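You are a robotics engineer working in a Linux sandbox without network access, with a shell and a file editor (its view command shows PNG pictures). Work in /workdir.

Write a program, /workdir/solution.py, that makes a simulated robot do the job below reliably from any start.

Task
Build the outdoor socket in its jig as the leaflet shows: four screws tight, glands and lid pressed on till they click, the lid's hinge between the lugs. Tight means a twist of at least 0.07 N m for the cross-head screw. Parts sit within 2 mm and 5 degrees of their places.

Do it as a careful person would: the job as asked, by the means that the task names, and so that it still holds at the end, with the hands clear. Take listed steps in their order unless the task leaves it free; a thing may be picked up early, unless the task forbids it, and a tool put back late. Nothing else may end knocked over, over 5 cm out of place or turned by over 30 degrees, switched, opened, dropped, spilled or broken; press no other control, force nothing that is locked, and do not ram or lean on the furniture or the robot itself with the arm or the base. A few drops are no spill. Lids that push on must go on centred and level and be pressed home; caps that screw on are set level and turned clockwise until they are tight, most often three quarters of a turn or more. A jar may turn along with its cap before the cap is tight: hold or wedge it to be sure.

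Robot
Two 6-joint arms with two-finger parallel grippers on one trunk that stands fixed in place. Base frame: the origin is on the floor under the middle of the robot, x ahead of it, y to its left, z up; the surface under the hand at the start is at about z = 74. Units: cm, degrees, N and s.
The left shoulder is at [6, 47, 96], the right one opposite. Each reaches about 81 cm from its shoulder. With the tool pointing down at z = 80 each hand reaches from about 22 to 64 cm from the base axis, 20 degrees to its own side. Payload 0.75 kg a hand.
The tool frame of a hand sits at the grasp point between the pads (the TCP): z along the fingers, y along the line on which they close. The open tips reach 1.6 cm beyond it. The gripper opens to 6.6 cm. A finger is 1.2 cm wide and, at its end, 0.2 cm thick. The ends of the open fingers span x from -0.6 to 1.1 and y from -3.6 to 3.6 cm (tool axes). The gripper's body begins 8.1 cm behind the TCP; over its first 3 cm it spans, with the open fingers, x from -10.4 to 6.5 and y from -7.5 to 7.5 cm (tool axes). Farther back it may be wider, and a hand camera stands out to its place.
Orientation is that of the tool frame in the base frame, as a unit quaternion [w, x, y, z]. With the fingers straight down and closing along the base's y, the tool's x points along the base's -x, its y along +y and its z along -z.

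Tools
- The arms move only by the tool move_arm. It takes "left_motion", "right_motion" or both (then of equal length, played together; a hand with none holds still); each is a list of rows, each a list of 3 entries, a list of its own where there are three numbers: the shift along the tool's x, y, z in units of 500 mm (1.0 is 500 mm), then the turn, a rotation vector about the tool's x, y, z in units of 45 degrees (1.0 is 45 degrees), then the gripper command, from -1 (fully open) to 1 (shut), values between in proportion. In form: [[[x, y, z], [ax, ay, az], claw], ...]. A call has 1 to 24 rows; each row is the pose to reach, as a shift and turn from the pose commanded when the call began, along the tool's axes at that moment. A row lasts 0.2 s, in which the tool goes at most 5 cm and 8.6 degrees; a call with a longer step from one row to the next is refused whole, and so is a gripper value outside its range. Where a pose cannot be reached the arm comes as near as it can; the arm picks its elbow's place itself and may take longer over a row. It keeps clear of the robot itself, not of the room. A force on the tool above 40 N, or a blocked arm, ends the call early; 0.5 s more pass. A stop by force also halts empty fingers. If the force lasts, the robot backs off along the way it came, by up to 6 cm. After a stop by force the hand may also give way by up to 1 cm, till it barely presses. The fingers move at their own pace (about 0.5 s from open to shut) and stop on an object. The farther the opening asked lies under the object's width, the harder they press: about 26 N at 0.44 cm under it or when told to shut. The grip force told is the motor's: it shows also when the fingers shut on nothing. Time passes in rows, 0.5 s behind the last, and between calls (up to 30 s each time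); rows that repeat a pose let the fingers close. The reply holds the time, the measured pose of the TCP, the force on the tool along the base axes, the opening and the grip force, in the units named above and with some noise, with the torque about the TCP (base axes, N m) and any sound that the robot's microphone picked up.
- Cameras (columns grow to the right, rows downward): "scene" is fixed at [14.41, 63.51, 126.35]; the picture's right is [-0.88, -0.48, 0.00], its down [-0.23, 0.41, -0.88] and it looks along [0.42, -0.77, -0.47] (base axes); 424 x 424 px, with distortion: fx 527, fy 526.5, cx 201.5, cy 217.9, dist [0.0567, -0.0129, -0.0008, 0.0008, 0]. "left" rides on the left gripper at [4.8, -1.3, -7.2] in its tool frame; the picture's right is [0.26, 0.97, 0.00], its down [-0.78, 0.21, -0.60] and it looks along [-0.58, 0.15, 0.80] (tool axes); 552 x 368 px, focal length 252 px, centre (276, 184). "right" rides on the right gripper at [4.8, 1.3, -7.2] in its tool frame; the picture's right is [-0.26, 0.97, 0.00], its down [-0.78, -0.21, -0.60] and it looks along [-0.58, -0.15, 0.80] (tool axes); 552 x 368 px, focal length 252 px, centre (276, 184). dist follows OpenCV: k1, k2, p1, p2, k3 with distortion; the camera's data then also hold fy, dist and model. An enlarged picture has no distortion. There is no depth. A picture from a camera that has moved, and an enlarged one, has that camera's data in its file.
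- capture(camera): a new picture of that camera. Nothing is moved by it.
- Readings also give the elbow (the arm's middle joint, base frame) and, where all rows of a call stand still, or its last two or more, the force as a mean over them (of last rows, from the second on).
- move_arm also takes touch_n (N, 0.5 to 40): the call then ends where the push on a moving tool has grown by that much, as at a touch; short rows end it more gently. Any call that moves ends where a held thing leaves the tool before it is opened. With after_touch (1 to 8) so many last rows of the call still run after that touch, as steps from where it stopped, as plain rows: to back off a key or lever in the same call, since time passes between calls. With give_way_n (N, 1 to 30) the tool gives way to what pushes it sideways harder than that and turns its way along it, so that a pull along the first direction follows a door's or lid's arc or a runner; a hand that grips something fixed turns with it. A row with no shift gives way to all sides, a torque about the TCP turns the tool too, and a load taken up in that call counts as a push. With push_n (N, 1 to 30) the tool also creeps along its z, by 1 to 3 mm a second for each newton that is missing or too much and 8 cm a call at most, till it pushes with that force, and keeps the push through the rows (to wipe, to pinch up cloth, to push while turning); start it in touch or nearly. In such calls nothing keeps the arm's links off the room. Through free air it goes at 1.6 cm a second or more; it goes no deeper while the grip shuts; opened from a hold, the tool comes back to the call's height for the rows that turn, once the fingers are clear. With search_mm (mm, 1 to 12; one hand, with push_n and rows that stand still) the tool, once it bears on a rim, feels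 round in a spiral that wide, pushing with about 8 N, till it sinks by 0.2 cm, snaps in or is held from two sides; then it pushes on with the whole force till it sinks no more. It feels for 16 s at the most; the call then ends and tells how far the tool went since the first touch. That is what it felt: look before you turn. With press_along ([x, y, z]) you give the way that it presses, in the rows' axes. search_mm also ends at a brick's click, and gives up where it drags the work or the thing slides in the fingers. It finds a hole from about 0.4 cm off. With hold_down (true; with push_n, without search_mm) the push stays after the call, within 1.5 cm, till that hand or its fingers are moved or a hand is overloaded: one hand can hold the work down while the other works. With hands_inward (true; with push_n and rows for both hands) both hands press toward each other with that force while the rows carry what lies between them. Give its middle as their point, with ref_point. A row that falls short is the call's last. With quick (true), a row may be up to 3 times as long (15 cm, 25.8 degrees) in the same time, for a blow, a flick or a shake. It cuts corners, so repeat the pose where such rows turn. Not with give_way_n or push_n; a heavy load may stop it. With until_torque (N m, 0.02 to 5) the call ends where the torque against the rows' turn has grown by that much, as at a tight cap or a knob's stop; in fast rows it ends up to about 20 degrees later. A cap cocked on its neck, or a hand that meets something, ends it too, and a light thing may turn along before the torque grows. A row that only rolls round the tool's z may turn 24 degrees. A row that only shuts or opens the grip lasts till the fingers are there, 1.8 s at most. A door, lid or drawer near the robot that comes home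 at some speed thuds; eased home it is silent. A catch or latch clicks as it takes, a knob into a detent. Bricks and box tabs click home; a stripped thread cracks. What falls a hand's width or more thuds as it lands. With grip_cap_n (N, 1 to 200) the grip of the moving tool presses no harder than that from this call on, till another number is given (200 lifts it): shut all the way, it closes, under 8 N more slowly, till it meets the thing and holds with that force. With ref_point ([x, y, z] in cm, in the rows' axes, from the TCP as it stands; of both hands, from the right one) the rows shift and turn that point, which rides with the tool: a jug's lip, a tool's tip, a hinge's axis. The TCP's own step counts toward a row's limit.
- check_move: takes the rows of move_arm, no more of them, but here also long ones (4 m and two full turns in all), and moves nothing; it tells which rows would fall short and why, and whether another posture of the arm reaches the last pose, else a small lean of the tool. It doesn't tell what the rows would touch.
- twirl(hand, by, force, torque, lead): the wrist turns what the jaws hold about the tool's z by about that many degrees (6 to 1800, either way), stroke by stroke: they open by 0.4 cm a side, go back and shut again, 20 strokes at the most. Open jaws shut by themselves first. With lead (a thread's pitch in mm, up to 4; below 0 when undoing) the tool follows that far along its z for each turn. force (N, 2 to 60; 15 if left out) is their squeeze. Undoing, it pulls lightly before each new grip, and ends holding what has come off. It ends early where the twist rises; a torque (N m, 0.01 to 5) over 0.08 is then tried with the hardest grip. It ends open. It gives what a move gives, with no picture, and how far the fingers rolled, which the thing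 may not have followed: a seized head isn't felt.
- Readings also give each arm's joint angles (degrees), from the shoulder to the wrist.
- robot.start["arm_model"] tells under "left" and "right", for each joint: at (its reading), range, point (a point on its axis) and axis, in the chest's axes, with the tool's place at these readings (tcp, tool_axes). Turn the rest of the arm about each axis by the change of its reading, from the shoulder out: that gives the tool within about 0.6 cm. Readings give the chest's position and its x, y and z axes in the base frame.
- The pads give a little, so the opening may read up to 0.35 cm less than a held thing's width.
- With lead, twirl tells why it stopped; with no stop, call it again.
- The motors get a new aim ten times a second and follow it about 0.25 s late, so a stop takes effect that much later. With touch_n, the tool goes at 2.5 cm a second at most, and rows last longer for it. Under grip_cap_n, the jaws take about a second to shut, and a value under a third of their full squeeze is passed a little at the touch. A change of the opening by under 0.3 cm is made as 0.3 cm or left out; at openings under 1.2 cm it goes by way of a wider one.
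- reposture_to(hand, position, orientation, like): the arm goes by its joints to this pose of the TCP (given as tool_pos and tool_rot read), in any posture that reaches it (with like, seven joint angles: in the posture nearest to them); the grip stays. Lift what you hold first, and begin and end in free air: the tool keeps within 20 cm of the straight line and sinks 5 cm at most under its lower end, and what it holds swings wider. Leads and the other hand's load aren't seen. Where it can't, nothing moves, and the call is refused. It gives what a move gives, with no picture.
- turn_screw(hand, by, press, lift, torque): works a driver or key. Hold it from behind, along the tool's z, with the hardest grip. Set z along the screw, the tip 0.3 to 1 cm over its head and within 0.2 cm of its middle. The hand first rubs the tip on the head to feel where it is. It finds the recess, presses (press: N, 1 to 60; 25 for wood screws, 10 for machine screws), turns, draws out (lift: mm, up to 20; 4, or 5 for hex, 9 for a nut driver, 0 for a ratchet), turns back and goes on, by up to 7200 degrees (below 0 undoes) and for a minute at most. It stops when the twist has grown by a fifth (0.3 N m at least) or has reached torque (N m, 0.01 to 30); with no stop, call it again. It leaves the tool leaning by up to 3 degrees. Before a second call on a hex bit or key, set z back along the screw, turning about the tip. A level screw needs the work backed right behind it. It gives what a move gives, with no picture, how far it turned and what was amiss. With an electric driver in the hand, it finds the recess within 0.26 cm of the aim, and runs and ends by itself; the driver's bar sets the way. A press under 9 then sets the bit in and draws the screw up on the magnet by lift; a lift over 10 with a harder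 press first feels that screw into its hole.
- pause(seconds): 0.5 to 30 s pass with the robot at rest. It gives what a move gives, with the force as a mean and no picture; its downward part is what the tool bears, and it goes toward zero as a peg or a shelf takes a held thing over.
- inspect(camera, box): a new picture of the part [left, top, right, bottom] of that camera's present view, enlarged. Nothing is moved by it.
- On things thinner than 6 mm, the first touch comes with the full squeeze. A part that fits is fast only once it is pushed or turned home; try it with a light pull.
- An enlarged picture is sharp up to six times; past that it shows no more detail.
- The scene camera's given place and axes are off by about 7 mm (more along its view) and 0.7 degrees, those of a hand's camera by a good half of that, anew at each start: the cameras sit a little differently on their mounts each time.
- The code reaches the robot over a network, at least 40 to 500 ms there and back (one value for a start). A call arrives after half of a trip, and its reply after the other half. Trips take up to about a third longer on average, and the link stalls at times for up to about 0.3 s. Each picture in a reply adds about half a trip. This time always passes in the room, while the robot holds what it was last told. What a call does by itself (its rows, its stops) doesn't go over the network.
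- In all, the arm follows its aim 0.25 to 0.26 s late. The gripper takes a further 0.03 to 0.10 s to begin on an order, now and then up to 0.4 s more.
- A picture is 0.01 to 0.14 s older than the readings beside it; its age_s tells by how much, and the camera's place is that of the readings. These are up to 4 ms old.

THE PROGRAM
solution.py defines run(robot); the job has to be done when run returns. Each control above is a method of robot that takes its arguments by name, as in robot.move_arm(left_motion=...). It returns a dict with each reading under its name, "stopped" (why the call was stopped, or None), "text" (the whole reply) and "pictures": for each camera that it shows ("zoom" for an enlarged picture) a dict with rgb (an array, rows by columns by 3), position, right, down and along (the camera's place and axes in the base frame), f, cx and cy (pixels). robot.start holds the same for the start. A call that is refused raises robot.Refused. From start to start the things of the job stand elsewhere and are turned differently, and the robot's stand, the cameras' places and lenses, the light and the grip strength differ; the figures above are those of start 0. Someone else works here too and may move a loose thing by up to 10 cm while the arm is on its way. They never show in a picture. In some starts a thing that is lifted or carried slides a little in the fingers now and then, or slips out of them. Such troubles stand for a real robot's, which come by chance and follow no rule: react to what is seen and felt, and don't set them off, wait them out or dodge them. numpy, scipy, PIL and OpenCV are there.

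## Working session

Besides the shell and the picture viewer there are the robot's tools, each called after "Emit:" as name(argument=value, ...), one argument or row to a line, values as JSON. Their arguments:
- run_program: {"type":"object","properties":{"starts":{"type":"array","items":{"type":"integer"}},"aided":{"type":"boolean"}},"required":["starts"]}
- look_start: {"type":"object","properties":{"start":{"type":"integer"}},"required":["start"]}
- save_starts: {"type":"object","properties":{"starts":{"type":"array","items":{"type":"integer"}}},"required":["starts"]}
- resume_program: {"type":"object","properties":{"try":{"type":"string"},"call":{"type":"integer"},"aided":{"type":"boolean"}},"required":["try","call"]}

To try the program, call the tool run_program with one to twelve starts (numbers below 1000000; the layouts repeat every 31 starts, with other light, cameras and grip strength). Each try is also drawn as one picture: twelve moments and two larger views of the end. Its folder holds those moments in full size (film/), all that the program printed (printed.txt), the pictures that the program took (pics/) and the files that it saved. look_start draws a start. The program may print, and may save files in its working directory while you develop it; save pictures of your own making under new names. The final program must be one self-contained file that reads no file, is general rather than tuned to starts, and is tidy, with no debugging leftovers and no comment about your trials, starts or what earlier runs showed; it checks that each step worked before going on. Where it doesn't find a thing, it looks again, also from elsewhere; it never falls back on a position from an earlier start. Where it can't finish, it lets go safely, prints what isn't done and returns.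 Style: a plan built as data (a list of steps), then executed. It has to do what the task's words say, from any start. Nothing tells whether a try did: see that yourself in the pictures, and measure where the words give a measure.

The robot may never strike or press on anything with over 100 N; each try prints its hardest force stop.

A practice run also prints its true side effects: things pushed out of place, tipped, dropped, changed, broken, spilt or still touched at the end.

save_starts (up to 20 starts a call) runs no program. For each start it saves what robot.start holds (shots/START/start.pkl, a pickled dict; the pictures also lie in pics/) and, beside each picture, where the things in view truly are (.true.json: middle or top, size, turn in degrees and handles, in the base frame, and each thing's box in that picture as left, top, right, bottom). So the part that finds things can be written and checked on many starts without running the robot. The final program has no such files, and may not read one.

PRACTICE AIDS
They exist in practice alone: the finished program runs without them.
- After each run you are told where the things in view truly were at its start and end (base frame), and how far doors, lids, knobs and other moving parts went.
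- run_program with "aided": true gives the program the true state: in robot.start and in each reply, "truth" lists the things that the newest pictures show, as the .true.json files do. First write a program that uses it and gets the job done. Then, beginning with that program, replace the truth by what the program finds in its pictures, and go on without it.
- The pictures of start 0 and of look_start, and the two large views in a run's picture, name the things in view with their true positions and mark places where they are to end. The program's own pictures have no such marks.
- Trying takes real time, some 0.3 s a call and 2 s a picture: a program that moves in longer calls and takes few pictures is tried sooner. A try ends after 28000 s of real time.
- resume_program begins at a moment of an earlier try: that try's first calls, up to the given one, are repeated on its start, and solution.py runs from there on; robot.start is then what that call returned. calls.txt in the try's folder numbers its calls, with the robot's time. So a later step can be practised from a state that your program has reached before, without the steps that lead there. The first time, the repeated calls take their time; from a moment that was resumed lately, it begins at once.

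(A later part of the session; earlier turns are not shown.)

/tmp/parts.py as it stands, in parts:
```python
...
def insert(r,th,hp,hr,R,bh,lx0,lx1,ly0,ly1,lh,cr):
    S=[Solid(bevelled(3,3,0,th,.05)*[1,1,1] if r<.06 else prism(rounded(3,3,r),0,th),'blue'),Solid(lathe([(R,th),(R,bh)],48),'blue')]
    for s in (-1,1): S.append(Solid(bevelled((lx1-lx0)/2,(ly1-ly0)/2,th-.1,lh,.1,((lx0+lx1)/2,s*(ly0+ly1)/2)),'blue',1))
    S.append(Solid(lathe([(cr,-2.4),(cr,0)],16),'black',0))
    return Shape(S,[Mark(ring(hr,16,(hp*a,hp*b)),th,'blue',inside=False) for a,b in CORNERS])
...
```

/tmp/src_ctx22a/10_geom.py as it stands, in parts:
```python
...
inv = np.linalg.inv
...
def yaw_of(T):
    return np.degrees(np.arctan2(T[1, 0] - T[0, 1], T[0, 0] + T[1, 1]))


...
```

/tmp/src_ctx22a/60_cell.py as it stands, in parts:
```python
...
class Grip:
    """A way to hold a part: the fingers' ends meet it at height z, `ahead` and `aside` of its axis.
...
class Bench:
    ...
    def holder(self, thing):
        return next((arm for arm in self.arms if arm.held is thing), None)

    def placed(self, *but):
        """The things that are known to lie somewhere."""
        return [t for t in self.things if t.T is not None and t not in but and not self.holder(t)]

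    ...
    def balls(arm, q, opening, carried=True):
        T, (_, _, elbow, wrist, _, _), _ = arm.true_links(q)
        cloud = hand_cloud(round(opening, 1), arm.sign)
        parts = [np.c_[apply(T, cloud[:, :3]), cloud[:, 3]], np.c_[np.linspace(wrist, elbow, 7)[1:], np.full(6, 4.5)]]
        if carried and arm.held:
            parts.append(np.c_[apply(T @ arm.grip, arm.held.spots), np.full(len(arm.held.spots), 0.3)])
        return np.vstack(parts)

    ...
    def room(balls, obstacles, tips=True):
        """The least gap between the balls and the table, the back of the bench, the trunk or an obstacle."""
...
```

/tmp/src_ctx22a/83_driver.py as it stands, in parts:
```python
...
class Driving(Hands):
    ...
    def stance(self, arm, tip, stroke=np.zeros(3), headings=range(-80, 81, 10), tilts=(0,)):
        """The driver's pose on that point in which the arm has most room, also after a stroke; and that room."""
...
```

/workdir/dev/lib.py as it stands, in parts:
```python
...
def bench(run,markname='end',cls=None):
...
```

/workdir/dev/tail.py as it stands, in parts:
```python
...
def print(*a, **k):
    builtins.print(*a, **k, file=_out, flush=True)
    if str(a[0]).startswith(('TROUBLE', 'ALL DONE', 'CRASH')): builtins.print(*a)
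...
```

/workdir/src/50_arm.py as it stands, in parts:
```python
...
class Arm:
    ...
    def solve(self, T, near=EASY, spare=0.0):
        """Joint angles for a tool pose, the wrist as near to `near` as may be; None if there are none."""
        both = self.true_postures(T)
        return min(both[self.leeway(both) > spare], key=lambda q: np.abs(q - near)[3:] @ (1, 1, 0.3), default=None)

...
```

```bash
cd /workdir && cat src/70_eyes.py; awk "/^STEP 4 /,/^STEP 5 /" runs/080_start308/dev.txt | grep -v "chi \|feel\|jaws\|MARK\|doubt\|wriggle\|review\|bearing\|settle\|line up\|CHECK" | cut -c1-200 | sed -n 5,50p
```

```text
# ---------------------------------------------------------------- looking

# Where a hand goes to look over the bench: side, TCP, heading and lean.
LOOKOUTS = [('right', (33, -12, 105), 0, 0), ('right', (36, -27, 106), 0, 0), ('left', (33, 12, 105), 0, 0),
            ('left', (38, 25, 104), 0, 0), ('right', (42, -8, 103), 10, 8), ('left', (46, 12, 103), -10, 8),
            ('right', (26, -14, 106), 0, -10), ('left', (25, 20, 106), 0, -10), ('left', (34, 4, 102), -30, 10),
            ('right', (34, -4, 102), 35, 10), ('right', (32, -24, 105), -25, 5), ('left', (34, 26, 104), 25, 5)]
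# How a hand is held to look at one spot: its lean, and its being flipped.
STARES = [(23, True), (35, True), (10, True), (0, False), (15, False), (30, False)]
# The materials against which a thing of each colour still stands out.
CONTRASTS = {'white': ('slate', 'brown', 'blue'), 'blue': ('slate', 'brown', 'white', 'steel'),
             'dark': ('white',), 'brown': ()}


def colour_masks(rgb, table):
    """Which pixels are blue, white, dark or brown beside the table's wood."""
    c = np.log(rgb + 8)
    c -= np.median(c[table], 0)
    cool, light, green = c[..., 2] - c[..., 0], c[..., 1], c[..., 2] - c[..., 1]
    blue = (cool > 1.0) & (green > 0.55)
    return {'blue': blue, 'white': (cool > 0.22) & (light > -0.55) & ~blue,
            'dark': (cool > 0) & (light < -0.55) & ~blue,
            'brown': (light < -0.5) & (c[..., 0] - light > 0.03) & (cool < 0.45)}


class Eyes(Bench):
    """Finds the things in the pictures of the hands' cameras."""

    def calibrate(self, arm):
        """Finds how the camera sits on the hand from the fingers' outline, against the brightest that was behind it."""
        data = dict(self.robot.start['pictures'][arm.side])
        for k, (_, position, heading, lean) in enumerate(look for look in LOOKOUTS if look[0] == arm.side):
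            self.travel(arm, pose(position, pointing(heading, lean)))
            data['rgb'] = np.maximum(data['rgb'], self.snap(arm).rgb)
            fit = refine(Picture(data), make_fingers(OPEN), inv(arm.camera), prior=spread(0.6, 1.0, 0.6, 0.6),
                         widths=(14, 10, 7, 4, 2, 1, 0.8), spacing=2)
            print('  calib', arm.side, fit.score, untwist(inv(arm.camera) @ inv(fit.T)))  # DEV
            if fit.score > 0.95 - 0.04 * k and norm(rotvec(fit.T @ arm.camera)) < 2:
                arm.camera = inv(fit.T)
                return
        raise Trouble('the %s fingers do not show clearly' % arm.side)

    def snap(self, arm, points=None, margin=0.5):
        """A new picture, enlarged on these points."""
        box = np.r_[0, 0, arm.lens.size]
        if points is not None:
            C = apply(inv(arm.T @ arm.camera), points)
            u = np.clip(arm.lens.pixels(C), 0, arm.lens.size)
            half = (u.max(0) - u.min(0)) / 2 + margin * arm.lens.f / max(C[:, 2].mean(), 3)
            half = np.clip((half / arm.lens.size).max(), 1 / 12, 0.5) * arm.lens.size
            middle = np.clip((u.max(0) + u.min(0)) / 2, half, arm.lens.size - half)
            box = np.r_[middle - half, middle + half]
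        return Picture(self.robot.inspect(camera=arm.side, box=[int(round(v)) for v in box])['pictures']['zoom'])

    def around(self, arm, thing, T):
        """The shapes that may hide a thing at T or lie behind it, in the camera's frame."""
        view = inv(arm.T @ arm.camera)
        shapes = [(make_fingers(round(arm.width, 2)), inv(arm.camera))]
        sight = apply(view @ T, thing.shape.centre)
        things = [(t, t.T) for t in self.placed(*(t for t, _ in thing.holds))]
        for t, place in things + [(a.held, a.T @ a.grip) for a in self.arms if a.held]:
            centre = apply(view @ place, t.shape.centre)
            spans = np.degrees(t.radius / norm(centre) + thing.radius / norm(sight))
            if t is not thing and angle_between(centre, sight) < 1.2 * spans:
                shapes.append((t.shape, view @ place))
        return shapes

    def match(self, arm, pic, thing, guesses, reach, prior, look=None):
        """The pose within `reach` of one of the guesses that suits the picture best, in the camera's frame."""
        view = inv(arm.T @ arm.camera)
        scale = pic.f / max(apply(view @ guesses[0], thing.shape.centre)[2], 3)
        grain = float(np.clip(0.03 * thing.radius * scale, 1, 6))
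        fine = max(0.028 * scale, 1.2)
        others = self.around(arm, thing, guesses[0])
        look = look or (LYING_SCREW if thing.shape is SCREW and abs(guesses[0][2, 2]) < 0.5 else thing.look)
        starts = [(view @ T, view @ T) for T in guesses]
        width = max(0.6 * reach * scale, 2)
        if width > 2.5 * grain or len(guesses) > 3:
            starts = sweep(pic, look, [T for T, _ in starts], reach * scale, others, grain, keep=3)
            width = 2.2 * grain
        widths = np.geomspace(width, max(0.6 * grain, 1), 3)
        fits = [(refine(pic, look, T, others, prior, mean, widths), mean) for T, mean in starts]
        if not fits:
            return Fit(view @ guesses[0])
        best, mean = max(fits, key=lambda f: f[0].score * f[0].count / (f[0].count + 15))
        best = refine(pic, look, best.T, others, prior, mean, (max(0.35 * grain, fine), fine), spacing=3)
        if len(guesses) > 1 and best.score > 0.4:
            quarters = [best.T @ turned(Z * a) for a in range(0, thing.period, 90)]
            best = max([refine(pic, look, T, others, prior, T, (2 * fine, fine), 3) for T in quarters],
                       key=lambda f: f.evidence, default=best)
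        whole = pic.pixels(apply(best.T, thing.spots))
        hidden = cast(others, pic.rays(whole))[0] < apply(best.T, thing.shape.centre)[2] - thing.radius
        best.shown, best.merit = np.mean(pic.holds(whole) & ~hidden), best.evidence / (thing.radius * scale)
        return best

    @staticmethod
    def play(thing, slack, turn):
        """Covariance of a thing's pose, if it may have slid by `slack` and turned by `turn`."""
        sway = 0.1 if thing.fixed else 6 if thing.askew else 1
        return inv(spread(slack / 2 + 0.01, 0.04 * sway, 0.4 * sway, turn / 2 + 0.05, thing.up))

    def anchor(self, arm, thing, fit):
        """Corrects the arm by what is known of a thing's pose, and a loose thing's pose by the arm.

        Gives False if a fixed thing is seen where it cannot be.
        """
        seen, noise = arm.camera @ fit.T, inv(fit.info + 1e-4 * np.eye(6))
        now, eye = arm.T @ seen, (arm.T @ arm.camera)[:3, 3]
        if not thing.period:                   # screws and holes are too small to show their distance but roughly
            open_height = (thing.fallen or thing.askew) and not (thing.fixed or thing.tumbled) and norm(seen[:3, 3]) < 8
            height = now[2, 3] if open_height and abs(now[2, 3] - thing.T[2, 3]) > 0.3 else thing.T[2, 3]
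            place = eye + (now[:3, 3] - eye) * (height - eye[2]) / (now[2, 3] - eye[2])
            thing.put(pose(place, levelled(now, thing.up) if thing.tumbled else thing.T))
            return True
        if thing.fixed:
            agrees = arm.correct(seen, noise, thing.T, self.play(thing, 0, 0)) is not None
            if not agrees:
                arm.forget()
            return agrees
        known = levelled(pose(np.r_[now[:2, 3], thing.T[2, 3]], now), thing.up)
        likeliest = arm.correct(seen, noise, known, self.play(thing, 40, 100))
        thing.put(now if likeliest is None else likeliest)
        return True

    def locate(self, arm, thing, slack=0.0, turn=0.0):
        """Looks at a thing that should lie within `slack` cm and `turn` degrees of where it is thought to."""
        arm.age()
        doubt = arm.doubt(thing.T)
        reach = 3 * blur(doubt) + slack
        pic = self.snap(arm, apply(thing.T, thing.look.points), reach + 0.2)
        yaws = np.arange(-(turn // 8), turn // 8 + 1) * 8 if thing.period or thing.tumbled else [0]
        prior = inv(3 * doubt + self.play(thing, slack, turn))
        if thing.tumbled and not thing.period:
            prior += spread(np.inf, 0.05, np.inf, np.inf, thing.up)
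        fit = self.match(arm, pic, thing, thing.spun(thing.T, yaws), reach, prior)
        enough = min(0.36 + 0.08 * reach + (not thing.fixed), thing.sure)
        return fit.score >= enough and fit.count >= 35 and self.anchor(arm, thing, fit)

    def regard(self, arm, slack=0.1, turn=1.0):
        """Looks how the part lies in the fingers."""
        thing, T = arm.held, arm.T @ arm.grip
        pic = self.snap(arm, apply(T, thing.focus), 0.7)
        fit = self.match(arm, pic, thing, [T], 2 * slack, spread(slack, slack, turn, turn))
        if fit.score < SURE + 0.05:
            moved = self.match(arm, pic, thing, [T], 0.8, spread(0.4, 0.4, 8, 8))
            between_fingers = abs(apply(arm.camera @ moved.T @ inv(arm.grip), TIP)[1]) < 0.25
            if between_fingers and moved.evidence > fit.evidence + 0.08 * fit.count:
                fit = moved
        found = fit.score > SURE and fit.count > 40
        if found:
            arm.grip = arm.camera @ fit.T
        return found

    def regard_screw(self, arm):
        """Looks whether the held screw has swung about its head.  Gives its angle to the vertical."""
        screw, T = arm.held, arm.T @ arm.grip
        head = apply(T, -0.2 * Z)
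        swings = [pose(head, rot(arm.T[:3, 1] * angle)) @ pose(-head) @ T for angle in range(-90, 91, 15)]
        pic = self.snap(arm, np.vstack([apply(swung, screw.spots) for swung in swings]))
        fit = max((self.match(arm, pic, screw, [swung], 0.25, spread(0.12, 0.12, 6, 6)) for swung in swings),
                  key=lambda f: f.evidence)
        print('  swing %.2f n%d ev %.0f tilt %.0f' % (fit.score, fit.count, fit.evidence, angle_between((arm.T @ arm.camera @ fit.T)[:3, 2], Z)))  # DEV
        if fit.score > SURE + 0.05 and fit.count > 100:        # little of it may show past the fingers
            arm.grip = arm.camera @ fit.T
        return angle_between((arm.T @ arm.grip)[:3, 2], Z)

    def ground(self, places, thing):
        """The height at which a thing would come to lie at each of these places."""
        eye = np.array([45, 0, 1000.0])
        below = [(t.shape, pose(-eye) @ t.T) for t in (self.jig, self.stand, self.block, self.box, self.insert)
                 if t in self.placed(thing)]
        return eye[2] + (TABLE - eye[2]) * np.minimum(cast(below, at_height(places, TABLE) - eye)[0], 1)

    def spots(self, arm, pic, thing):
        """Places on the bench where the picture has a patch of the thing's colour and size."""
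        view, cell = inv(arm.T @ arm.camera), 0.5
        grid = np.stack(np.meshgrid(np.arange(20, BACK, cell), np.arange(-60, 60, cell), indexing='ij'), -1)

        def pixels(z):
            return pic.pixels(apply(view, np.dstack([grid, np.broadcast_to(z, grid.shape[:2])])))

        rays = pic.rays(np.mgrid[2:pic.size[1]:4, 2:pic.size[0]:4].reshape(2, -1).T[:, ::-1])
        _, material, owner = cast([(make_fingers(round(arm.width, 2)), inv(arm.camera))] +
                                  [(t.shape, view @ t.T) for t in self.placed(thing) if t.colour], rays)
        hidden = (owner >= 0) & ~np.isin(material, [MATERIAL[m] for m in CONTRASTS[thing.colour] if thing.fallen])
        hidden = cv2.dilate(hidden.reshape((pic.size[1] + 1) // 4, -1).astype(np.uint8), np.ones((3, 3)))
        hidden = cv2.resize(hidden, tuple(pic.size), interpolation=cv2.INTER_NEAREST) > 0
        u = pixels(TABLE)
        u = u[pic.holds(u)].astype(int)
        u = u[~hidden[u[:, 1], u[:, 0]]]
        if len(u) < 50:
            return []
        mask = colour_masks(pic.smooth, (u[:, 1], u[:, 0]))[thing.colour] & ~hidden
        if thing.fallen:
            body, base = apply(thing.rests[0], thing.shape.points), self.ground(grid.reshape(-1, 2), thing)
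        else:
            body, base = thing.shape.solids[0].points, np.full(grid.size // 2, thing.height)
        base = base.reshape(grid.shape[:2])
        u = pixels(base + body[:, 2].mean()).astype(np.float32)
        top = cv2.remap(mask.astype(np.float32), u[..., 0], u[..., 1], cv2.INTER_LINEAR)
        size = np.sqrt(np.prod(np.ptp(body[:, :2], axis=0))) / cell
        top = cv2.morphologyEx(top, cv2.MORPH_CLOSE, np.ones((int(min(size, 10)) | 1,) * 2), borderValue=0)
        patch = cv2.GaussianBlur(top, (0, 0), 0.35 * size) - 0.8 * cv2.GaussianBlur(top, (0, 0), 0.9 * size)
        if thing.fallen:
            patch /= 1 + (norm(grid - thing.last_seen[:2], axis=2) / 25) ** 2
        found = []
        while len(found) < 5 and patch.max() > (0.05 if thing.fallen else 0.09):
            best = np.unravel_index(patch.argmax(), patch.shape)
            patch[norm(grid - grid[best], axis=2) < max(size * cell, 2)] = 0
            found.append(flat(*grid[best], base[best]))
        return found

    def likely(self, arm, pic, thing):
        """Poses at which a wide picture may show the thing, the best first."""
        fits = [self.match(arm, pic, thing, thing.facings(T, 12), 1 + 0.4 * thing.radius, spread(3, 1.5, 3, 10))
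                for T in self.spots(arm, pic, thing)]
        fits = sorted((f for f in fits if f.shown > 0.6 and f.score > 0.4), key=lambda f: -f.score)
        return [arm.T @ arm.camera @ f.T for f in fits[:2]]

    def discover(self, arm, pic, thing):
        """Looks for a thing in a wide picture, and makes sure of it in an enlarged one."""
        for T in self.likely(arm, pic, thing):
            close = self.snap(arm, apply(T, thing.shape.points), 1.2)
            prior = inv(3 * arm.doubt(T) + inv(spread(3, 3, 1, 10)))
            fit = self.match(arm, close, thing, thing.facings(T, 10), 1.0, prior)
            seen = arm.T @ arm.camera @ fit.T
            upright = angle_between(seen[:3, 2], Z) < 10 and abs(seen[2, 3] - thing.height) < 3.5
            if fit.score > SURE and fit.shown > 0.6 and upright:
                fit.T = fit.T @ turned(Z * (wrap(yaw_of(seen), thing.period) - yaw_of(seen)))
                thing.T = pose(Z * thing.height)
                if thing is self.jig:
                    self.square_up(arm, fit)
                else:
                    self.anchor(arm, thing, fit)
                return

    def leaning(self, arm, pic, thing, poses, reach):
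        """The best fit for a thing that hangs askew on something, and so lies higher than in one of these poses."""
        def askew(T):
            middle = apply(T, thing.shape.centre)
            sight = middle - (arm.T @ arm.camera)[:3, 3]
            return [pose(middle + sight / sight[2] * 0.4 * thing.radius, rot(np.r_[tilt, 0])) @ pose(-middle) @ F
                    for tilt in np.vstack([ring(15, 6), ring(32, 10)]) for F in thing.facings(T, 18)]

        prior = spread(2, 2, 12, 12)
        fit = max((self.match(arm, pic, thing, askew(T), reach, prior) for T in poses), key=lambda f: f.evidence)
        if thing is not self.box:
            return fit
        seen, centre = arm.T @ arm.camera @ fit.T, thing.shape.centre          # its outline is nearly that of a cube
        sides = [seen @ pose(centre, R) @ pose(-centre) for R in Rotation.create_group('O').as_matrix()]
        return max([fit, *(self.match(arm, pic, thing, [T], 0.6, prior) for T in sides)], key=lambda f: f.evidence)

    def lying(self, arm, thing, spot, rests):
        """Looks how a thing lies near a spot.  Gives the best fit, and its rest among these unless it is askew."""
        def clear(fit):
            return fit.evidence > 0.42 * fit.count and fit.shown > 0.6 and fit.merit > 1.2 * thing.clarity

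        reach = 1 + 0.3 * thing.radius
        pic = self.snap(arm, apply(spot, prism(ring(thing.radius, 8), 0, thing.radius)), reach)
        fits = [(self.match(arm, pic, thing, thing.facings(spot @ rest, 12), reach,
                            spread(2, thing.radius ** 2 / 20, 1.5, 10, rest[2, :3])), rest) for rest in rests]
        fit, rest = max(fits, key=lambda f: f[0].evidence)
        beside = self.room(np.array([[*spot[:2, 3], TABLE + 1, 0]]), self.placed(), False) < 0.8 * thing.radius
        if (beside or thing.losses > 2) and not clear(fit):
            askew = self.leaning(arm, pic, thing, [spot @ rest for rest in rests], reach)
            if clear(askew) and askew.evidence > fit.evidence + 0.05 * askew.count:
                return askew, None
        return fit, rest

    def recover(self, arm, pic, thing):
        """Looks for a part that may have fallen on any of its sides, on top of something or into its seat.

        If it does not show well enough, gives the place that is worth a better look, if any.
        """
        def middle(fit):
            return apply(arm.T @ arm.camera @ fit.T, thing.shape.centre)

        seat, thing.askew = self.jig.T @ thing.seat, True
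        spots = [(spot, thing.rests + thing.sunk) for spot in self.spots(arm, pic, thing)]
        mouth = pose(seat[:3, 3] + 0.6 * seat[:3, 2] * (1, 1, 0))
        if norm((seat[:3, 3] - thing.last_seen)[:2]) < 10:
            spots.insert(1, (mouth, [pose(R=seat)]))
        best, rest = Fit(np.eye(4)), None
        for spot, rests in spots:
            fit, found = self.lying(arm, thing, spot, rests)
            twin = any(t.shape is thing.shape and norm(t.middle - middle(fit)) < 0.7 * thing.radius
                       for t in self.placed())
            if fit.merit > best.merit and not twin:
                best, rest = fit, None if spot is mouth else found
            if best.merit > 2 * thing.clarity:
                break
        if best.merit < 1.2 * thing.sure or best.shown < 0.6:
            return middle(best) if best.merit > 0.5 * thing.sure else None
        thing.T = seen = arm.T @ arm.camera @ best.T
        if rest is not None:
            rest = max(thing.alike(rest), key=lambda alike: alike[2, :3] @ seen[2, :3])
            floors = TABLE, *self.ground(thing.middle[None, :2], thing)
            height = min(floors, key=lambda z: abs(z + rest[2, 3] - seen[2, 3]))
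            thing.T = pose(Z * height) @ rest
            self.anchor(arm, thing, best)
        return None

    def viewpoints(self, point, distance):
        """Arms with postures from which their cameras look down on a point from different sides, the steepest first."""
        found, best = [], []
        for arm, (lean, flipped), heading in itertools.product(self.arms, STARES, range(-60, 91, 30)):
            R = pointing(heading * arm.sign, lean) @ rot(Z * 180 * flipped)
            sight = R @ arm.camera[:3, :3] @ unit(np.array([0, -0.25, 1]))
            q = arm.solve(pose(point - distance * sight - R @ arm.camera[:3, 3], R), spare=5)
            if q is not None and not arm.held and self.room(self.balls(arm, q, OPEN), self.placed()) > 2.5:
                found.append((angle_between(sight, -Z) + 0.1 * arm.apart(q, arm.q), sight, arm, q))
        for view in sorted(found, key=lambda f: f[0]):
            if all(angle_between(view[1], other[1]) > 20 for other in best):
                best.append(view)
        return [view[2:] for view in best[:2]]

    def search(self, things):
        """Looks for these things from one place after another, first where they were last, till all are found."""
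        def lost():
            return [t for t in things if t.T is None]

        places = [t.last_seen for t in lost() if t.last_seen is not None]
        views = [view for place in places for view in self.viewpoints(place, 26)]
        views += [(getattr(self, side), pose(position, pointing(heading, lean)))
                  for side, position, heading, lean in LOOKOUTS]
        while views and lost():
            arm, view = views.pop(0)
            if not arm.held and arm.claw > -1:
                self.open_hand(arm, OPEN)
            self.travel(arm, view)
            arm.age()
            if self.jig.fixed and self.in_view(arm, self.jig, arm.T) > 0.45:
                self.locate(arm, self.jig)
            pic = self.snap(arm)
            for thing in (t for t in things if t.T is None):
                hint = (self.recover if thing.fallen else self.discover)(arm, pic, thing)
                if hint is not None and len(places) < 5 and all(norm(hint - place) > 4 for place in places[1:]):
                    places.append(hint)
                    views[:0] = self.viewpoints(hint, 19)
        for thing in lost():
            thing.fallen = bool(thing.rests) and thing.last_seen is not None
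            thing.losses += 1
        if lost():
            raise Trouble('could not find the ' + ', the '.join(t.name for t in lost()))

    def review(self, parts):
        """Looks over the bench with the fixed camera.  Gives those of the loose parts that have left their places."""
        pic, moved = Picture(self.robot.capture(camera='scene')['pictures']['scene']), []
        view = inv(pic.T)
        u = pic.pixels(apply(view, at_height(RELAYS, TABLE)))
        masks = colour_masks(pic.smooth, tuple(u[pic.holds(u)].astype(int).T[::-1]))
        bare = ~(masks['blue'] | masks['white'] | masks['dark'])
        for part in parts:
            outline = cv2.convexHull(pic.pixels(apply(view @ part.T, part.shape.points)).astype(np.int32))
            window = cv2.fillConvexPoly(np.zeros(bare.shape, np.uint8), outline, 1)
            shown = masks[part.colour] & (cv2.dilate(window, np.ones((21, 21))) > 0)
            print('  review', part.name, window.sum(), shown.sum(), None if part.patch is None else (part.patch.sum(), bare[part.patch].mean().round(2)))  # DEV
            if part.patch is not None and bare[part.patch].mean() > 0.35:
                part.lose()
                moved.append(part)
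            elif shown.sum() > 0.25 * window.sum():
                part.patch = shown
        return moved

    def square_up(self, arm, fit):
        """Takes the jig, which is bolted square to the bench, as the measure of all places and directions."""
        seen, self.jig.fixed = arm.camera @ fit.T, True
        square = flat(*(arm.T @ seen)[:2, 3], PLATE)
        found = arm.correct(seen, inv(fit.info), square, self.play(self.jig, 40, 0), np.inf)
        self.jig.T = flat(*found[:2, 3], PLATE)

    @staticmethod
    def in_view(arm, thing, tool):
        """The share of a thing that the camera sees past the fingers and what they hold, with the tool at that pose."""
        points = apply(inv(tool @ arm.camera) @ thing.T, thing.spots)
        shapes = [(make_fingers(round(arm.width, 2)), inv(arm.camera))]
        shapes += [(arm.held.shape, inv(arm.camera) @ arm.grip)] if arm.held else []
        return np.mean(arm.lens.holds(arm.lens.pixels(points)) & (cast(shapes, points)[2] < 0))
[136] plan None
  [141 p40] r sees electric driver 0.94 n290 reach 2.2 d [ 0.1  -0.19 -0.18] [-0.7 -0.3  0.8]
  [143 p41] r sees electric driver 0.96 n280 reach 0.7 d [ 0.1  -0.04  0.01] [ 0.  -0.5 -0.4]
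  [145 p42] r sees electric driver 0.96 n288 reach 0.7 d [ 0.08 -0.04 -0.02] [-0.1 -0.1 -0.1]
  [151 p43] r sees electric driver 0.90 n427 reach 0.6 d [ 0.05  0.06 -0.07] [ 0.2 -0.2 -0.2]
[151] clearing (array([60.63, -3.82, 74.  ]), array([60.63,  9.18, 74.7 ]))
  [154 p44] r sees electric driver 0.97 n426 reach 0.2 d [ 0.02  0.01 -0.  ] [ 0.  -0.1 -0.1]
  [155 p45] r sees terminal strip 0.98 n290 reach 1.5 d [0.15 0.34 0.07] [ 0.1  0.1 -0.2]
  [161 p46] r sees terminal strip 0.97 n240 reach 2.5 d [-0.22  0.92 -0.03] [ 0.5  0.1 -1.9]
  [164 p47] r sees electric driver 0.89 n426 reach 0.2 d [-0.04  0.01  0.03] [ 0.1  0.1 -0.1]
  [165 p48] r sees terminal strip 0.96 n260 reach 1.5 d [0.07 0.05 0.02] [-0.5 -0.3  0.2]
  [171 p49] r sees terminal strip 0.50 n261 reach 2.5 d [ 0.27 -1.67 -1.73] [ 5.4 -1.  -1.3]
  [174] SHORT ['left hand out of reach, approached as far as the arm can: row 21 (row 21: the arm would meet the other arm; short by 1.1 cm and 0.0 degrees)']
TROUBLE in 4 lay the terminal strip into its pocket : the left arm fell short of a pose
  [194 p50] r sees electric driver 0.92 n425 reach 0.2 d [-0.07  0.03 -0.05] [ 0.1  0.3 -0.4]
  [195 p51] r sees hole in the tool block 0.96 n63 reach 1.7 d [ 0.24 -0.1  -0.02] [-0.   0.1  0. ]
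  [196 p52] r sees electric driver 0.92 n426 reach 0.2 d [-0.01  0.    0.  ] [0. 0. 0.]
  [197 p53] r sees hole in the tool block 0.96 n62 reach 0.5 d [ 0.03  0.02 -0.04] [0.1 0.2 0.1]
  [203 p54] r sees electric driver 0.91 n431 reach 0.2 d [-0.03  0.    0.  ] [-0.   0.1  0. ]
  [204 p55] r sees hole in the tool block 0.97 n63 reach 0.5 d [ 0.03  0.04 -0.04] [0.  0.2 0. ]
[227] plan ('box', (False,), 'right', 15, array([0.8, 0. , 3.9]), 'F', array([29., -6.]), 90, array([ 0.  ,  0.26, -0.97]), False)
  [232 p56] r sees box 0.69 n873 reach 1.3 d [-0.    0.03 -0.03] [-0.1  0.1  0. ]
  [234 p57] r sees box 0.73 n1159 reach 0.4 d [ 0.01 -0.02  0.  ] [-0.1  0.1 -0.1]
  [236 p58] r sees box 0.63 n1150 reach 0.4 d [ 0.02  0.01 -0.  ] [ 0.  -0.1 -0. ]
  [238 p59] r sees box 0.65 n1140 reach 0.4 d [-0.01 -0.03 -0.  ] [-0.1 -0.1 -0.1]
  [248 p60] r sees box 0.74 n1193 reach 0.3 d [0.01 0.01 0.02] [ 0.1 -0.1  0.2]
[248] pick (True, 5.96, array([ 0.08,  0.01, -0.01,  0.15, -0.41,  0.19]))
  [253 p61] r sees box 0.80 n1189 reach 0.2 d [ 0.   -0.   -0.01] [-0. -0.  0.]
  [266 p62] r sees box 0.91 n1005 reach 1.1 d [ 0.03 -0.06  0.01] [ 0.1 -0.2 -0. ]
[267] plan ('box', (False,), 'left', 76, array([0. , 0. , 3.9]), 'F', array([ 29.  , -13.97]), -90, array([ 0.  , -0.97, -0.24]), True)
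  [275 p63] l sees box 0.67 n535 reach 2.0 d [0.19 0.13 0.11] [-0.3  0.5  0. ]
  [277 p64] l sees box 0.70 n831 reach 0.7 d [-0.01 -0.08 -0.05] [ 0.2 -0.3  0.1]
  [279 p65] l sees box 0.79 n906 reach 0.7 d [ 0.02 -0.27 -0.  ] [ 0.1 -0.1 -2.5]
  [281 p66] l sees box 0.78 n952 reach 0.7 d [ 0.05 -0.31  0.03] [-0.1  0.  -3. ]
  [283 p67] l sees box 0.79 n967 reach 0.7 d [-0.1  -0.03  0.  ] [-0.   0.   0.3]
  [289 p68] l sees box 0.76 n1105 reach 0.3 d [ 0.   -0.12  0.01] [ 0.  -0.2  0.1]
[289] pick (True, 5.94, array([-0.19, -0.01, -0.05, -0.19, -0.14,  0.07]))
TROUBLE in 4 lay the terminal strip into its pocket : there is no free way for the left arm
  [311 p69] l sees box 0.76 n1099 reach 0.6 d [-0.    0.01 -0.01] [ 0.1  0.  -0.1]
  [316 p70] l sees jig 0.75 n434 reach 0.8 d [ 0.05  0.27 -0.04] [0.3 0.5 0.1]
  [319 p71] l sees box 0.42 n1134 reach 0.2 d [ 0.02 -0.16 -0.36] [4.2 0.1 0.2]
  [319 p71] l sees box 0.43 n1133 reach 0.8 d [ 0.03 -0.18 -0.37] [4.5 0.2 0.3]
  [320 p72] l sees jig 0.43 n112 reach 0.4 d [ 0.45 -0.34  0.05] [ 0.2 -0.2 -0.2]
TROUBLE in 4 lay the terminal strip into its pocket : the box has turned in the fingers
  [325 p73] l sees box 0.79 n1135 reach 0.6 d [-0.05 -0.39  0.11] [-4.4  0.6  0.1]
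  [329 p74] l sees box 0.88 n1142 reach 0.2 d [ 0.   -0.01  0.  ] [-0. -0. -0.]
```

```bash
cd /workdir && export OMP_NUM_THREADS=1 OPENBLAS_NUM_THREADS=1 && sed -n 60,140p dev/lib.py | cut -c1-200; cat dev/tail.py | cut -c1-220
```

```text
    n=pickle.load(open(rundir(run)+'/at_end.pkl','rb')).get('pics') or max(log(run))
    f=f[len(f)-n+p-1]
    d=json.load(open(f[:-3]+'json')); d['rgb']=cv2.imread(f)[...,::-1].copy(); return Picture(d)
SH={'jig':'JIG','stand':'STAND','electric driver':'DRIVER','box':'BOX','insert':'INSERT','lid':'LID','gasket':'GASKET','terminal strip':'STRIP','right gland':'GLAND','left gland':'GLAND','tool block':
def shape_of(n): return make_fingers(n) if not isinstance(n,str) else SCREW_HOLE if n=='screw hole' else SCREW if 'screw' in n else globals()[SH[n]]
def log(run): return {e['p']:e for e in pickle.load(open(rundir(run)+'/log.pkl','rb'))}
def ob(run,p):
    e=log(run)[p]; return [zoom(run,p),e['T'],[(shape_of(n),T) for n,T in e['others']]]
class Rb: pass
def bench(run,markname='end',cls=None):
    d=pickle.load(open(rundir(run)+'/at_%s.pkl'%markname,'rb')); r=Rb(); r.start=d['start']; r.n=0
    for v in r.start['pictures'].values(): v['rgb']=np.zeros((368,552,3),np.uint8)
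    b=(cls or Job)(r)
    for a,s in zip(b.arms,d['arms']):
        a.__dict__.update(s); a.held=None if s['held'] is None else b.things[s['held']]
    for t,s in zip(b.things,d['things']):
        t.__dict__.update(s); t.hold([(b.things[i],T) for i,T in s['holds']])
    return b
def stand_at(b,e):
    arm=getattr(b,e['side']); arm.errors,arm.covariance,arm.q,arm.camera=e['errors'].copy(),e['P'],e['q'],e['camera']
    arm.reading=arm.links(arm.q)[0]; return arm

def look_of(e):
    sh=shape_of(e['name']); H=e.get('holds',[])
    return Shape(sh.solids+[s.moved(T) for n,T in H for s in shape_of(n).solids],sh.marks+[s.moved(T) for n,T in H for s in shape_of(n).marks])
def why(b,part,poses,seated,arms=None,show=25):
    rows=[]
    for arm in arms or b.arms:
      for T in poses:
        for g in part.grips:
            drop,lift,op=(g.drop,part.lift,g.loose) if seated else (0,3.,g.opening)
            q=arm.solve(T@pose(Z*drop)@g.T,np.array([0,0,0,0,60,0]),spare=2)
            if q is None: continue
            ab=arm.solve(T@pose(Z*lift)@g.T,q,spare=2)
            B=b.balls(arm,q,op,False); gaps={t.name:round(float(b.room(B,[t],False)),2) for t in b.placed(part)}; gaps['table']=round(float(b.room(B,[],False)),2)
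            k=min(gaps,key=gaps.get)
            if gaps[k]>=gaps['table']: k='table/back'
            rows.append((min(gaps.values()),arm.side[0],g.lean,'F' if g.flipped else 'n',(T@g.T)[:3,2].round(2),(T@g.T)[:3,1].round(2),k,q.round(0),None if ab is None else round(np.abs(ab-q).max())))
    for r in sorted(rows,key=lambda r:-r[0])[:show]: print(*r)

# ================================================================ DEV
import pickle, base64, zlib
np.set_printoptions(suppress=True, linewidth=200, precision=2)
import builtins
_out = open('dev.txt', 'w')
def print(*a, **k):
    builtins.print(*a, **k, file=_out, flush=True)
    if str(a[0]).startswith(('TROUBLE', 'ALL DONE', 'CRASH')): builtins.print(*a)
class Counted:
    def __init__(s, robot, n=0):
        s._r, s.n, s.pics, s.truth, s.clock = robot, n, 0, None, 0
        s.start = robot.start
    def __getattr__(s, k):
        f = getattr(s._r, k)
        if k == 'Refused': return f
        def g(**a):
            s.n += 1
            r = f(**a)
            if k == 'inspect': s.pics += 1
            s.truth = r.get('truth', s.truth); s.clock = r.get('clock', s.clock)
            if k == 'check_move' and 'short' in r['text']: print('  [%d] CHECK' % s.n, r['text'][:400])
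            if 'out of reach' in r['text']: print('  [%d] SHORT' % s.n, [l for l in r['text'].split('\n') if 'out of reach' in l])
            if r.get('stopped'): print('  [%d] STOPPED' % s.n, r['stopped'])
            for l in r['text'].split('\n'):
                if any(w in l.lower() for w in ('sound', 'snap', 'click', 'thud', 'crack', 'heard', 'microphone')): print('  [%d] ' % s.n, l[:200])
            return r
        return g
LOG = []
_match = Eyes.match
def _m(self, arm, pic, thing, guesses, reach, prior, look=None):
    fit = _match(self, arm, pic, thing, guesses, reach, prior, look)
    if pic.f > arm.lens.f * 1.001 or len(guesses) < 4:
        W = arm.T @ arm.camera @ fit.T; g = min(guesses, key=lambda g: norm(rotvec(inv(g) @ W)))
        print('  [%d p%d] %s sees %s %.2f n%d reach %.1f d' % (self.robot.n, self.robot.pics, arm.side[0], thing.name, fit.score, fit.count, reach), (W - g)[:3, 3], rotvec(W @ inv(g)).round(1))
        names = {id(t.shape): t.name for t in self.things}
        LOG.append(dict(n=self.robot.n, p=self.robot.pics, side=arm.side, name=thing.name, holds=[(h.name, T) for h, T in thing.holds], T=fit.T, score=fit.score, guesses=guesses, reach=reach, prior=prior,
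                        others=[(names.get(id(s), round(arm.width, 2)), T) for s, T in self.around(arm, thing, guesses[0])],
                        cam=arm.T @ arm.camera, camera=arm.camera, q=arm.q, truth=self.robot.truth, errors=arm.errors.copy(), P=arm.covariance, info=fit.info, count=fit.count, evidence=fit.evidence))
    return fit
Eyes.match = _m
def traced(cls, name, show):
    f = getattr(cls, name)
    def g(self, *a, **k):
        r = f(self, *a, **k); print('[%d] %s' % (self.robot.n, name), show(self, r, *a, **k)); return r
    setattr(cls, name, g)
traced(Driving, 'clearing', lambda s, r, a, p: (p.T[:3, 3], r))
traced(Hands, 'plan', lambda s, r, p, *a: r and (p.name, a[:1], r[0].side, round(math.degrees(math.acos(min(1, -(r[2] @ r[1].T)[2, 2])))), apply(r[1].T, TIP), 'F' if r[1].flipped else 'n', r[2][:2, 3], round(yaw_of(r[2])
traced(Hands, 'pick', lambda s, r, arm, p, g: (r, arm.width, None if not r else untwist(g.T @ arm.grip)))
traced(Arm, 'jaws', lambda s, r, o, *a: (o, s.width))
traced(Arm, 'settle', lambda s, r, T, *a, **k: (s.off(T), rotvec(s.T @ inv(T))))
SET = []
_follow = Arm.follow
def _f(self, path, learn=0.6, rest=1, **o):
    sag, q0 = self.sag.copy(), self.q
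    r = _follow(self, path, learn, rest, **o)
    if learn != 0.6: SET.append(dict(n=self.robot.n, side=self.side, path=path[-5:], q0=q0, q=self.q, sag=sag, way=self.way, off=self.off(self.tool(path[-1])), held=self.held and self.held.name))
    return r
Arm.follow = _f
def dump(b):
    idx = lambda t: None if t is None else b.things.index(t)
    return dict(n=b.robot.n, pics=b.robot.pics, start={k: v for k, v in b.robot.start.items()},
                arms=[{k: (idx(v) if k == 'held' else v) for k, v in a.__dict__.items() if k not in ('robot', 'lens')} for a in b.arms],
                things=[dict({k: v for k, v in t.__dict__.items() if k in ('T', 'fixed', 'height', 'done', 'fallen', 'last_seen', 'askew', 'losses')}, holds=[(idx(h), T) for h, T in t.holds]) for t in b.things],
                extra=getattr(b, 'extra', None), home=getattr(b, 'home', None))
def mark(b, name):
    d = dump(b); st = d['start'] = {k: v for k, v in d['start'].items() if k != 'truth'}
    st['pictures'] = {k: {kk: (vv[:1, :1] * 0 if kk == 'rgb' else vv) for kk, vv in v.items()} for k, v in st['pictures'].items()}
    pickle.dump(d, open('at_%s.pkl' % name, 'wb')); print('MARK', name, 'call', b.robot.n, 'clock', b.robot.clock)
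def begin(cls, robot, state):
    if state is None:
        b = cls(Counted(robot)); b.extra = None; return b
    d = pickle.loads(zlib.decompress(base64.b64decode(state)))
    r = Counted(robot, d['n']); r.start = d['start']
    for v in r.start['pictures'].values(): v['rgb'] = np.zeros((368, 552, 3), np.uint8)
    b = cls(r); b.extra = d['extra']; b.home = d.get('home')
    for a, s in zip(b.arms, d['arms']):
        a.__dict__.update(s); a.held = None if s['held'] is None else b.things[s['held']]
    for t, s in zip(b.things, d['things']):
        t.__dict__.update(s); t.hold([(b.things[i], T) for i, T in s['holds']])
    return b
def tru(b, name):
    for t in b.robot.truth or []:
        if name in t['name']: print('  TRUTH', t['name'], t['centre'], 'yaw', wrap(t.get('yaw', 0) + 90), 'tilt', t.get('tilt'))
def run(robot):
    b = begin(Job, robot, STATE)
    try: experiment(b)
    except Trouble as e: print('TROUBLE', e)
    except Exception:
        import traceback; print('CRASH', traceback.format_exc()[-700:])
    finally:
        pickle.dump(LOG, open('log.pkl', 'wb')); pickle.dump(SET, open('set.pkl', 'wb')); mark(b, 'end'); print(('.' * 99 + '\n') * 0, end='')
def again(f, *a, n=3):
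    for k in range(n):
        try: return f(*a)
        except Slipped as e: print('SLIP', e)
    raise Trouble('slips')
def near_truth(b, name, p):
    c=[t for t in b.robot.truth or [] if name in t['name']]
    if c:
        t=min(c,key=lambda x:norm(np.subtract(x['centre'][:2],p[:2]))); print('  TRUTH', t['name'], t.get('pivot',t['centre']), 'yaw', t.get('yaw',t.get('now')), 'tilt', t.get('tilt'), t.get('foot_top_z','')); return t
```

```bash
cd /workdir && export OMP_NUM_THREADS=1 OPENBLAS_NUM_THREADS=1 && cat > /tmp/q.py <<'E'
import sys
sys.path.insert(0,'/workdir/dev')
from lib import *
for run in ('080_start308','080_start313','080_start309','080_start307'):
    b=bench(run,'s14'); arm=b.holder(b.driver)
    print(run, arm.side, arm.grip[:3,3])
    for z in (18.5,15.5):
        arm.grip=inv(Grip(4.2, 6.0, z, 0, 82, True, 0.4, 0,0).T)
        for tip in ((50,-38,95),(50,-40,90),(46,-42,88),(55,-42,95),(48,-45,90),(52,-47,90)):
            T,c=b.stance(arm,np.array(tip,float)); q=arm.solve(T@inv(arm.grip))
            print('  ',z,tip,'%.1f'%c,round(yaw_of(T)),None if q is None else q.round(0), None if q is None else round(b.room(b.balls(arm,q,arm.width),b.placed()),1))
E
python3 /tmp/q.py
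```

```text
080_start308 right [-15.034   0.026   3.472]
   18.5 (50, -38, 95) 2.9 -40 [ 39. -77.  95. -86.  76. -71.] 5.0
   18.5 (50, -40, 90) 2.9 -50 [ 37. -69.  95. -84.  83. -62.] 5.0
   18.5 (46, -42, 88) 2.7 -60 [ 38. -69.  99. -79.  92. -57.] 5.0
   18.5 (55, -42, 95) 2.9 -30 [ 26. -79.  98. -93.  55. -71.] 5.0
   18.5 (48, -45, 90) 2.8 -60 [ 33. -71.  97. -82.  87. -61.] 5.0
   18.5 (52, -47, 90) 2.8 -60 [ 27. -66.  91. -84.  83. -64.] 5.0
   15.5 (50, -38, 95) 2.9 -50 [ 39. -69.  90. -83.  85. -67.] 5.0
   15.5 (50, -40, 90) 2.9 -50 [ 37. -66.  98. -85.  82. -57.] 5.0
   15.5 (46, -42, 88) 2.7 -70 [ 37. -60.  92. -74.  98. -53.] 5.0
   15.5 (55, -42, 95) 2.9 -40 [ 29. -72.  94. -91.  67. -67.] 5.0
   15.5 (48, -45, 90) 2.7 -70 [ 32. -62.  91. -77.  95. -57.] 5.0
   15.5 (52, -47, 90) 2.8 -60 [ 27. -64.  94. -85.  82. -58.] 5.0
080_start313 right [-14.993  -0.03    3.539]
   18.5 (50, -38, 95) 2.9 -40 [ 39. -77.  96. -85.  76. -73.] 5.0
   18.5 (50, -40, 90) 2.9 -50 [ 37. -69.  96. -83.  83. -64.] 5.0
   18.5 (46, -42, 88) 2.7 -70 [ 37. -63.  91. -73. 100. -60.] 5.0
   18.5 (55, -42, 95) 2.9 -40 [ 29. -74.  92. -87.  67. -74.] 5.0
   18.5 (48, -45, 90) 2.8 -60 [ 33. -71.  98. -80.  87. -63.] 5.0
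   18.5 (52, -47, 90) 2.8 -60 [ 27. -67.  92. -83.  83. -65.] 5.0
   15.5 (50, -38, 95) 2.9 -50 [ 39. -69.  91. -81.  85. -68.] 5.0
   15.5 (50, -40, 90) 2.8 -50 [ 37. -67.  99. -83.  82. -59.] 5.0
   15.5 (46, -42, 88) 2.7 -70 [ 37. -60.  93. -72.  98. -55.] 5.0
   15.5 (55, -42, 95) 2.9 -40 [ 29. -72.  95. -89.  66. -68.] 5.0
   15.5 (48, -45, 90) 2.7 -70 [ 32. -62.  92. -76.  95. -59.] 5.0
   15.5 (52, -47, 90) 2.8 -60 [ 27. -64.  95. -83.  82. -60.] 5.0
080_start309 right [-15.034  -0.021   3.596]
   18.5 (50, -38, 95) 2.9 -40 [ 39. -77.  95. -86.  77. -68.] 5.0
   18.5 (50, -40, 90) 2.9 -50 [ 37. -69.  95. -85.  84. -60.] 5.0
   18.5 (46, -42, 88) 2.7 -60 [ 38. -68.  98. -80.  93. -54.] 5.0
   18.5 (55, -42, 95) 2.9 -30 [ 26. -79.  98. -94.  56. -68.] 5.0
   18.5 (48, -45, 90) 2.8 -60 [ 33. -70.  97. -82.  89. -59.] 5.0
   18.5 (52, -47, 90) 2.8 50 [-26. -71.  98.  88.  75.  69.] 5.0
   15.5 (50, -38, 95) 2.9 -40 [ 39. -75.  98. -88.  77. -63.] 5.0
   15.5 (50, -40, 90) 2.9 -50 [ 37. -66.  98. -86.  83. -54.] 5.0
   15.5 (46, -42, 88) 2.7 -70 [ 37. -60.  92. -75. 100. -50.] 5.0
   15.5 (55, -42, 95) 2.9 -40 [ 29. -71.  94. -91.  68. -64.] 5.0
   15.5 (48, -45, 90) 2.7 -70 [ 32. -62.  91. -78.  97. -55.] 5.0
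   15.5 (52, -47, 90) 2.8 -60 [ 27. -63.  93. -85.  84. -56.] 5.0
080_start307 right [-15.098  -0.113   3.659]
   18.5 (50, -38, 95) 2.9 -40 [ 39. -76.  95. -86.  78. -71.] 5.0
   18.5 (50, -40, 90) 2.9 -50 [ 37. -69.  95. -84.  85. -62.] 5.0
   18.5 (46, -42, 88) 2.8 -60 [ 38. -68.  98. -79.  94. -57.] 5.0
   18.5 (55, -42, 95) 2.9 -30 [ 27. -79.  98. -93.  57. -71.] 5.0
   18.5 (48, -45, 90) 2.8 -60 [ 33. -70.  97. -82.  90. -61.] 5.0
   18.5 (52, -47, 90) 2.8 -60 [ 27. -66.  91. -84.  85. -64.] 5.0
   15.5 (50, -38, 95) 2.9 -40 [ 39. -74.  98. -87.  78. -65.] 5.0
   15.5 (50, -40, 90) 2.9 -50 [ 37. -66.  97. -85.  85. -57.] 5.0
   15.5 (46, -42, 88) 2.7 -70 [ 37. -59.  92. -74. 101. -53.] 5.0
   15.5 (55, -42, 95) 2.9 -40 [ 29. -71.  94. -90.  69. -67.] 5.0
   15.5 (48, -45, 90) 2.7 -70 [ 32. -61.  90. -77.  98. -57.] 5.0
   15.5 (52, -47, 90) 2.8 -60 [ 27. -63.  93. -84.  85. -59.] 5.0
```

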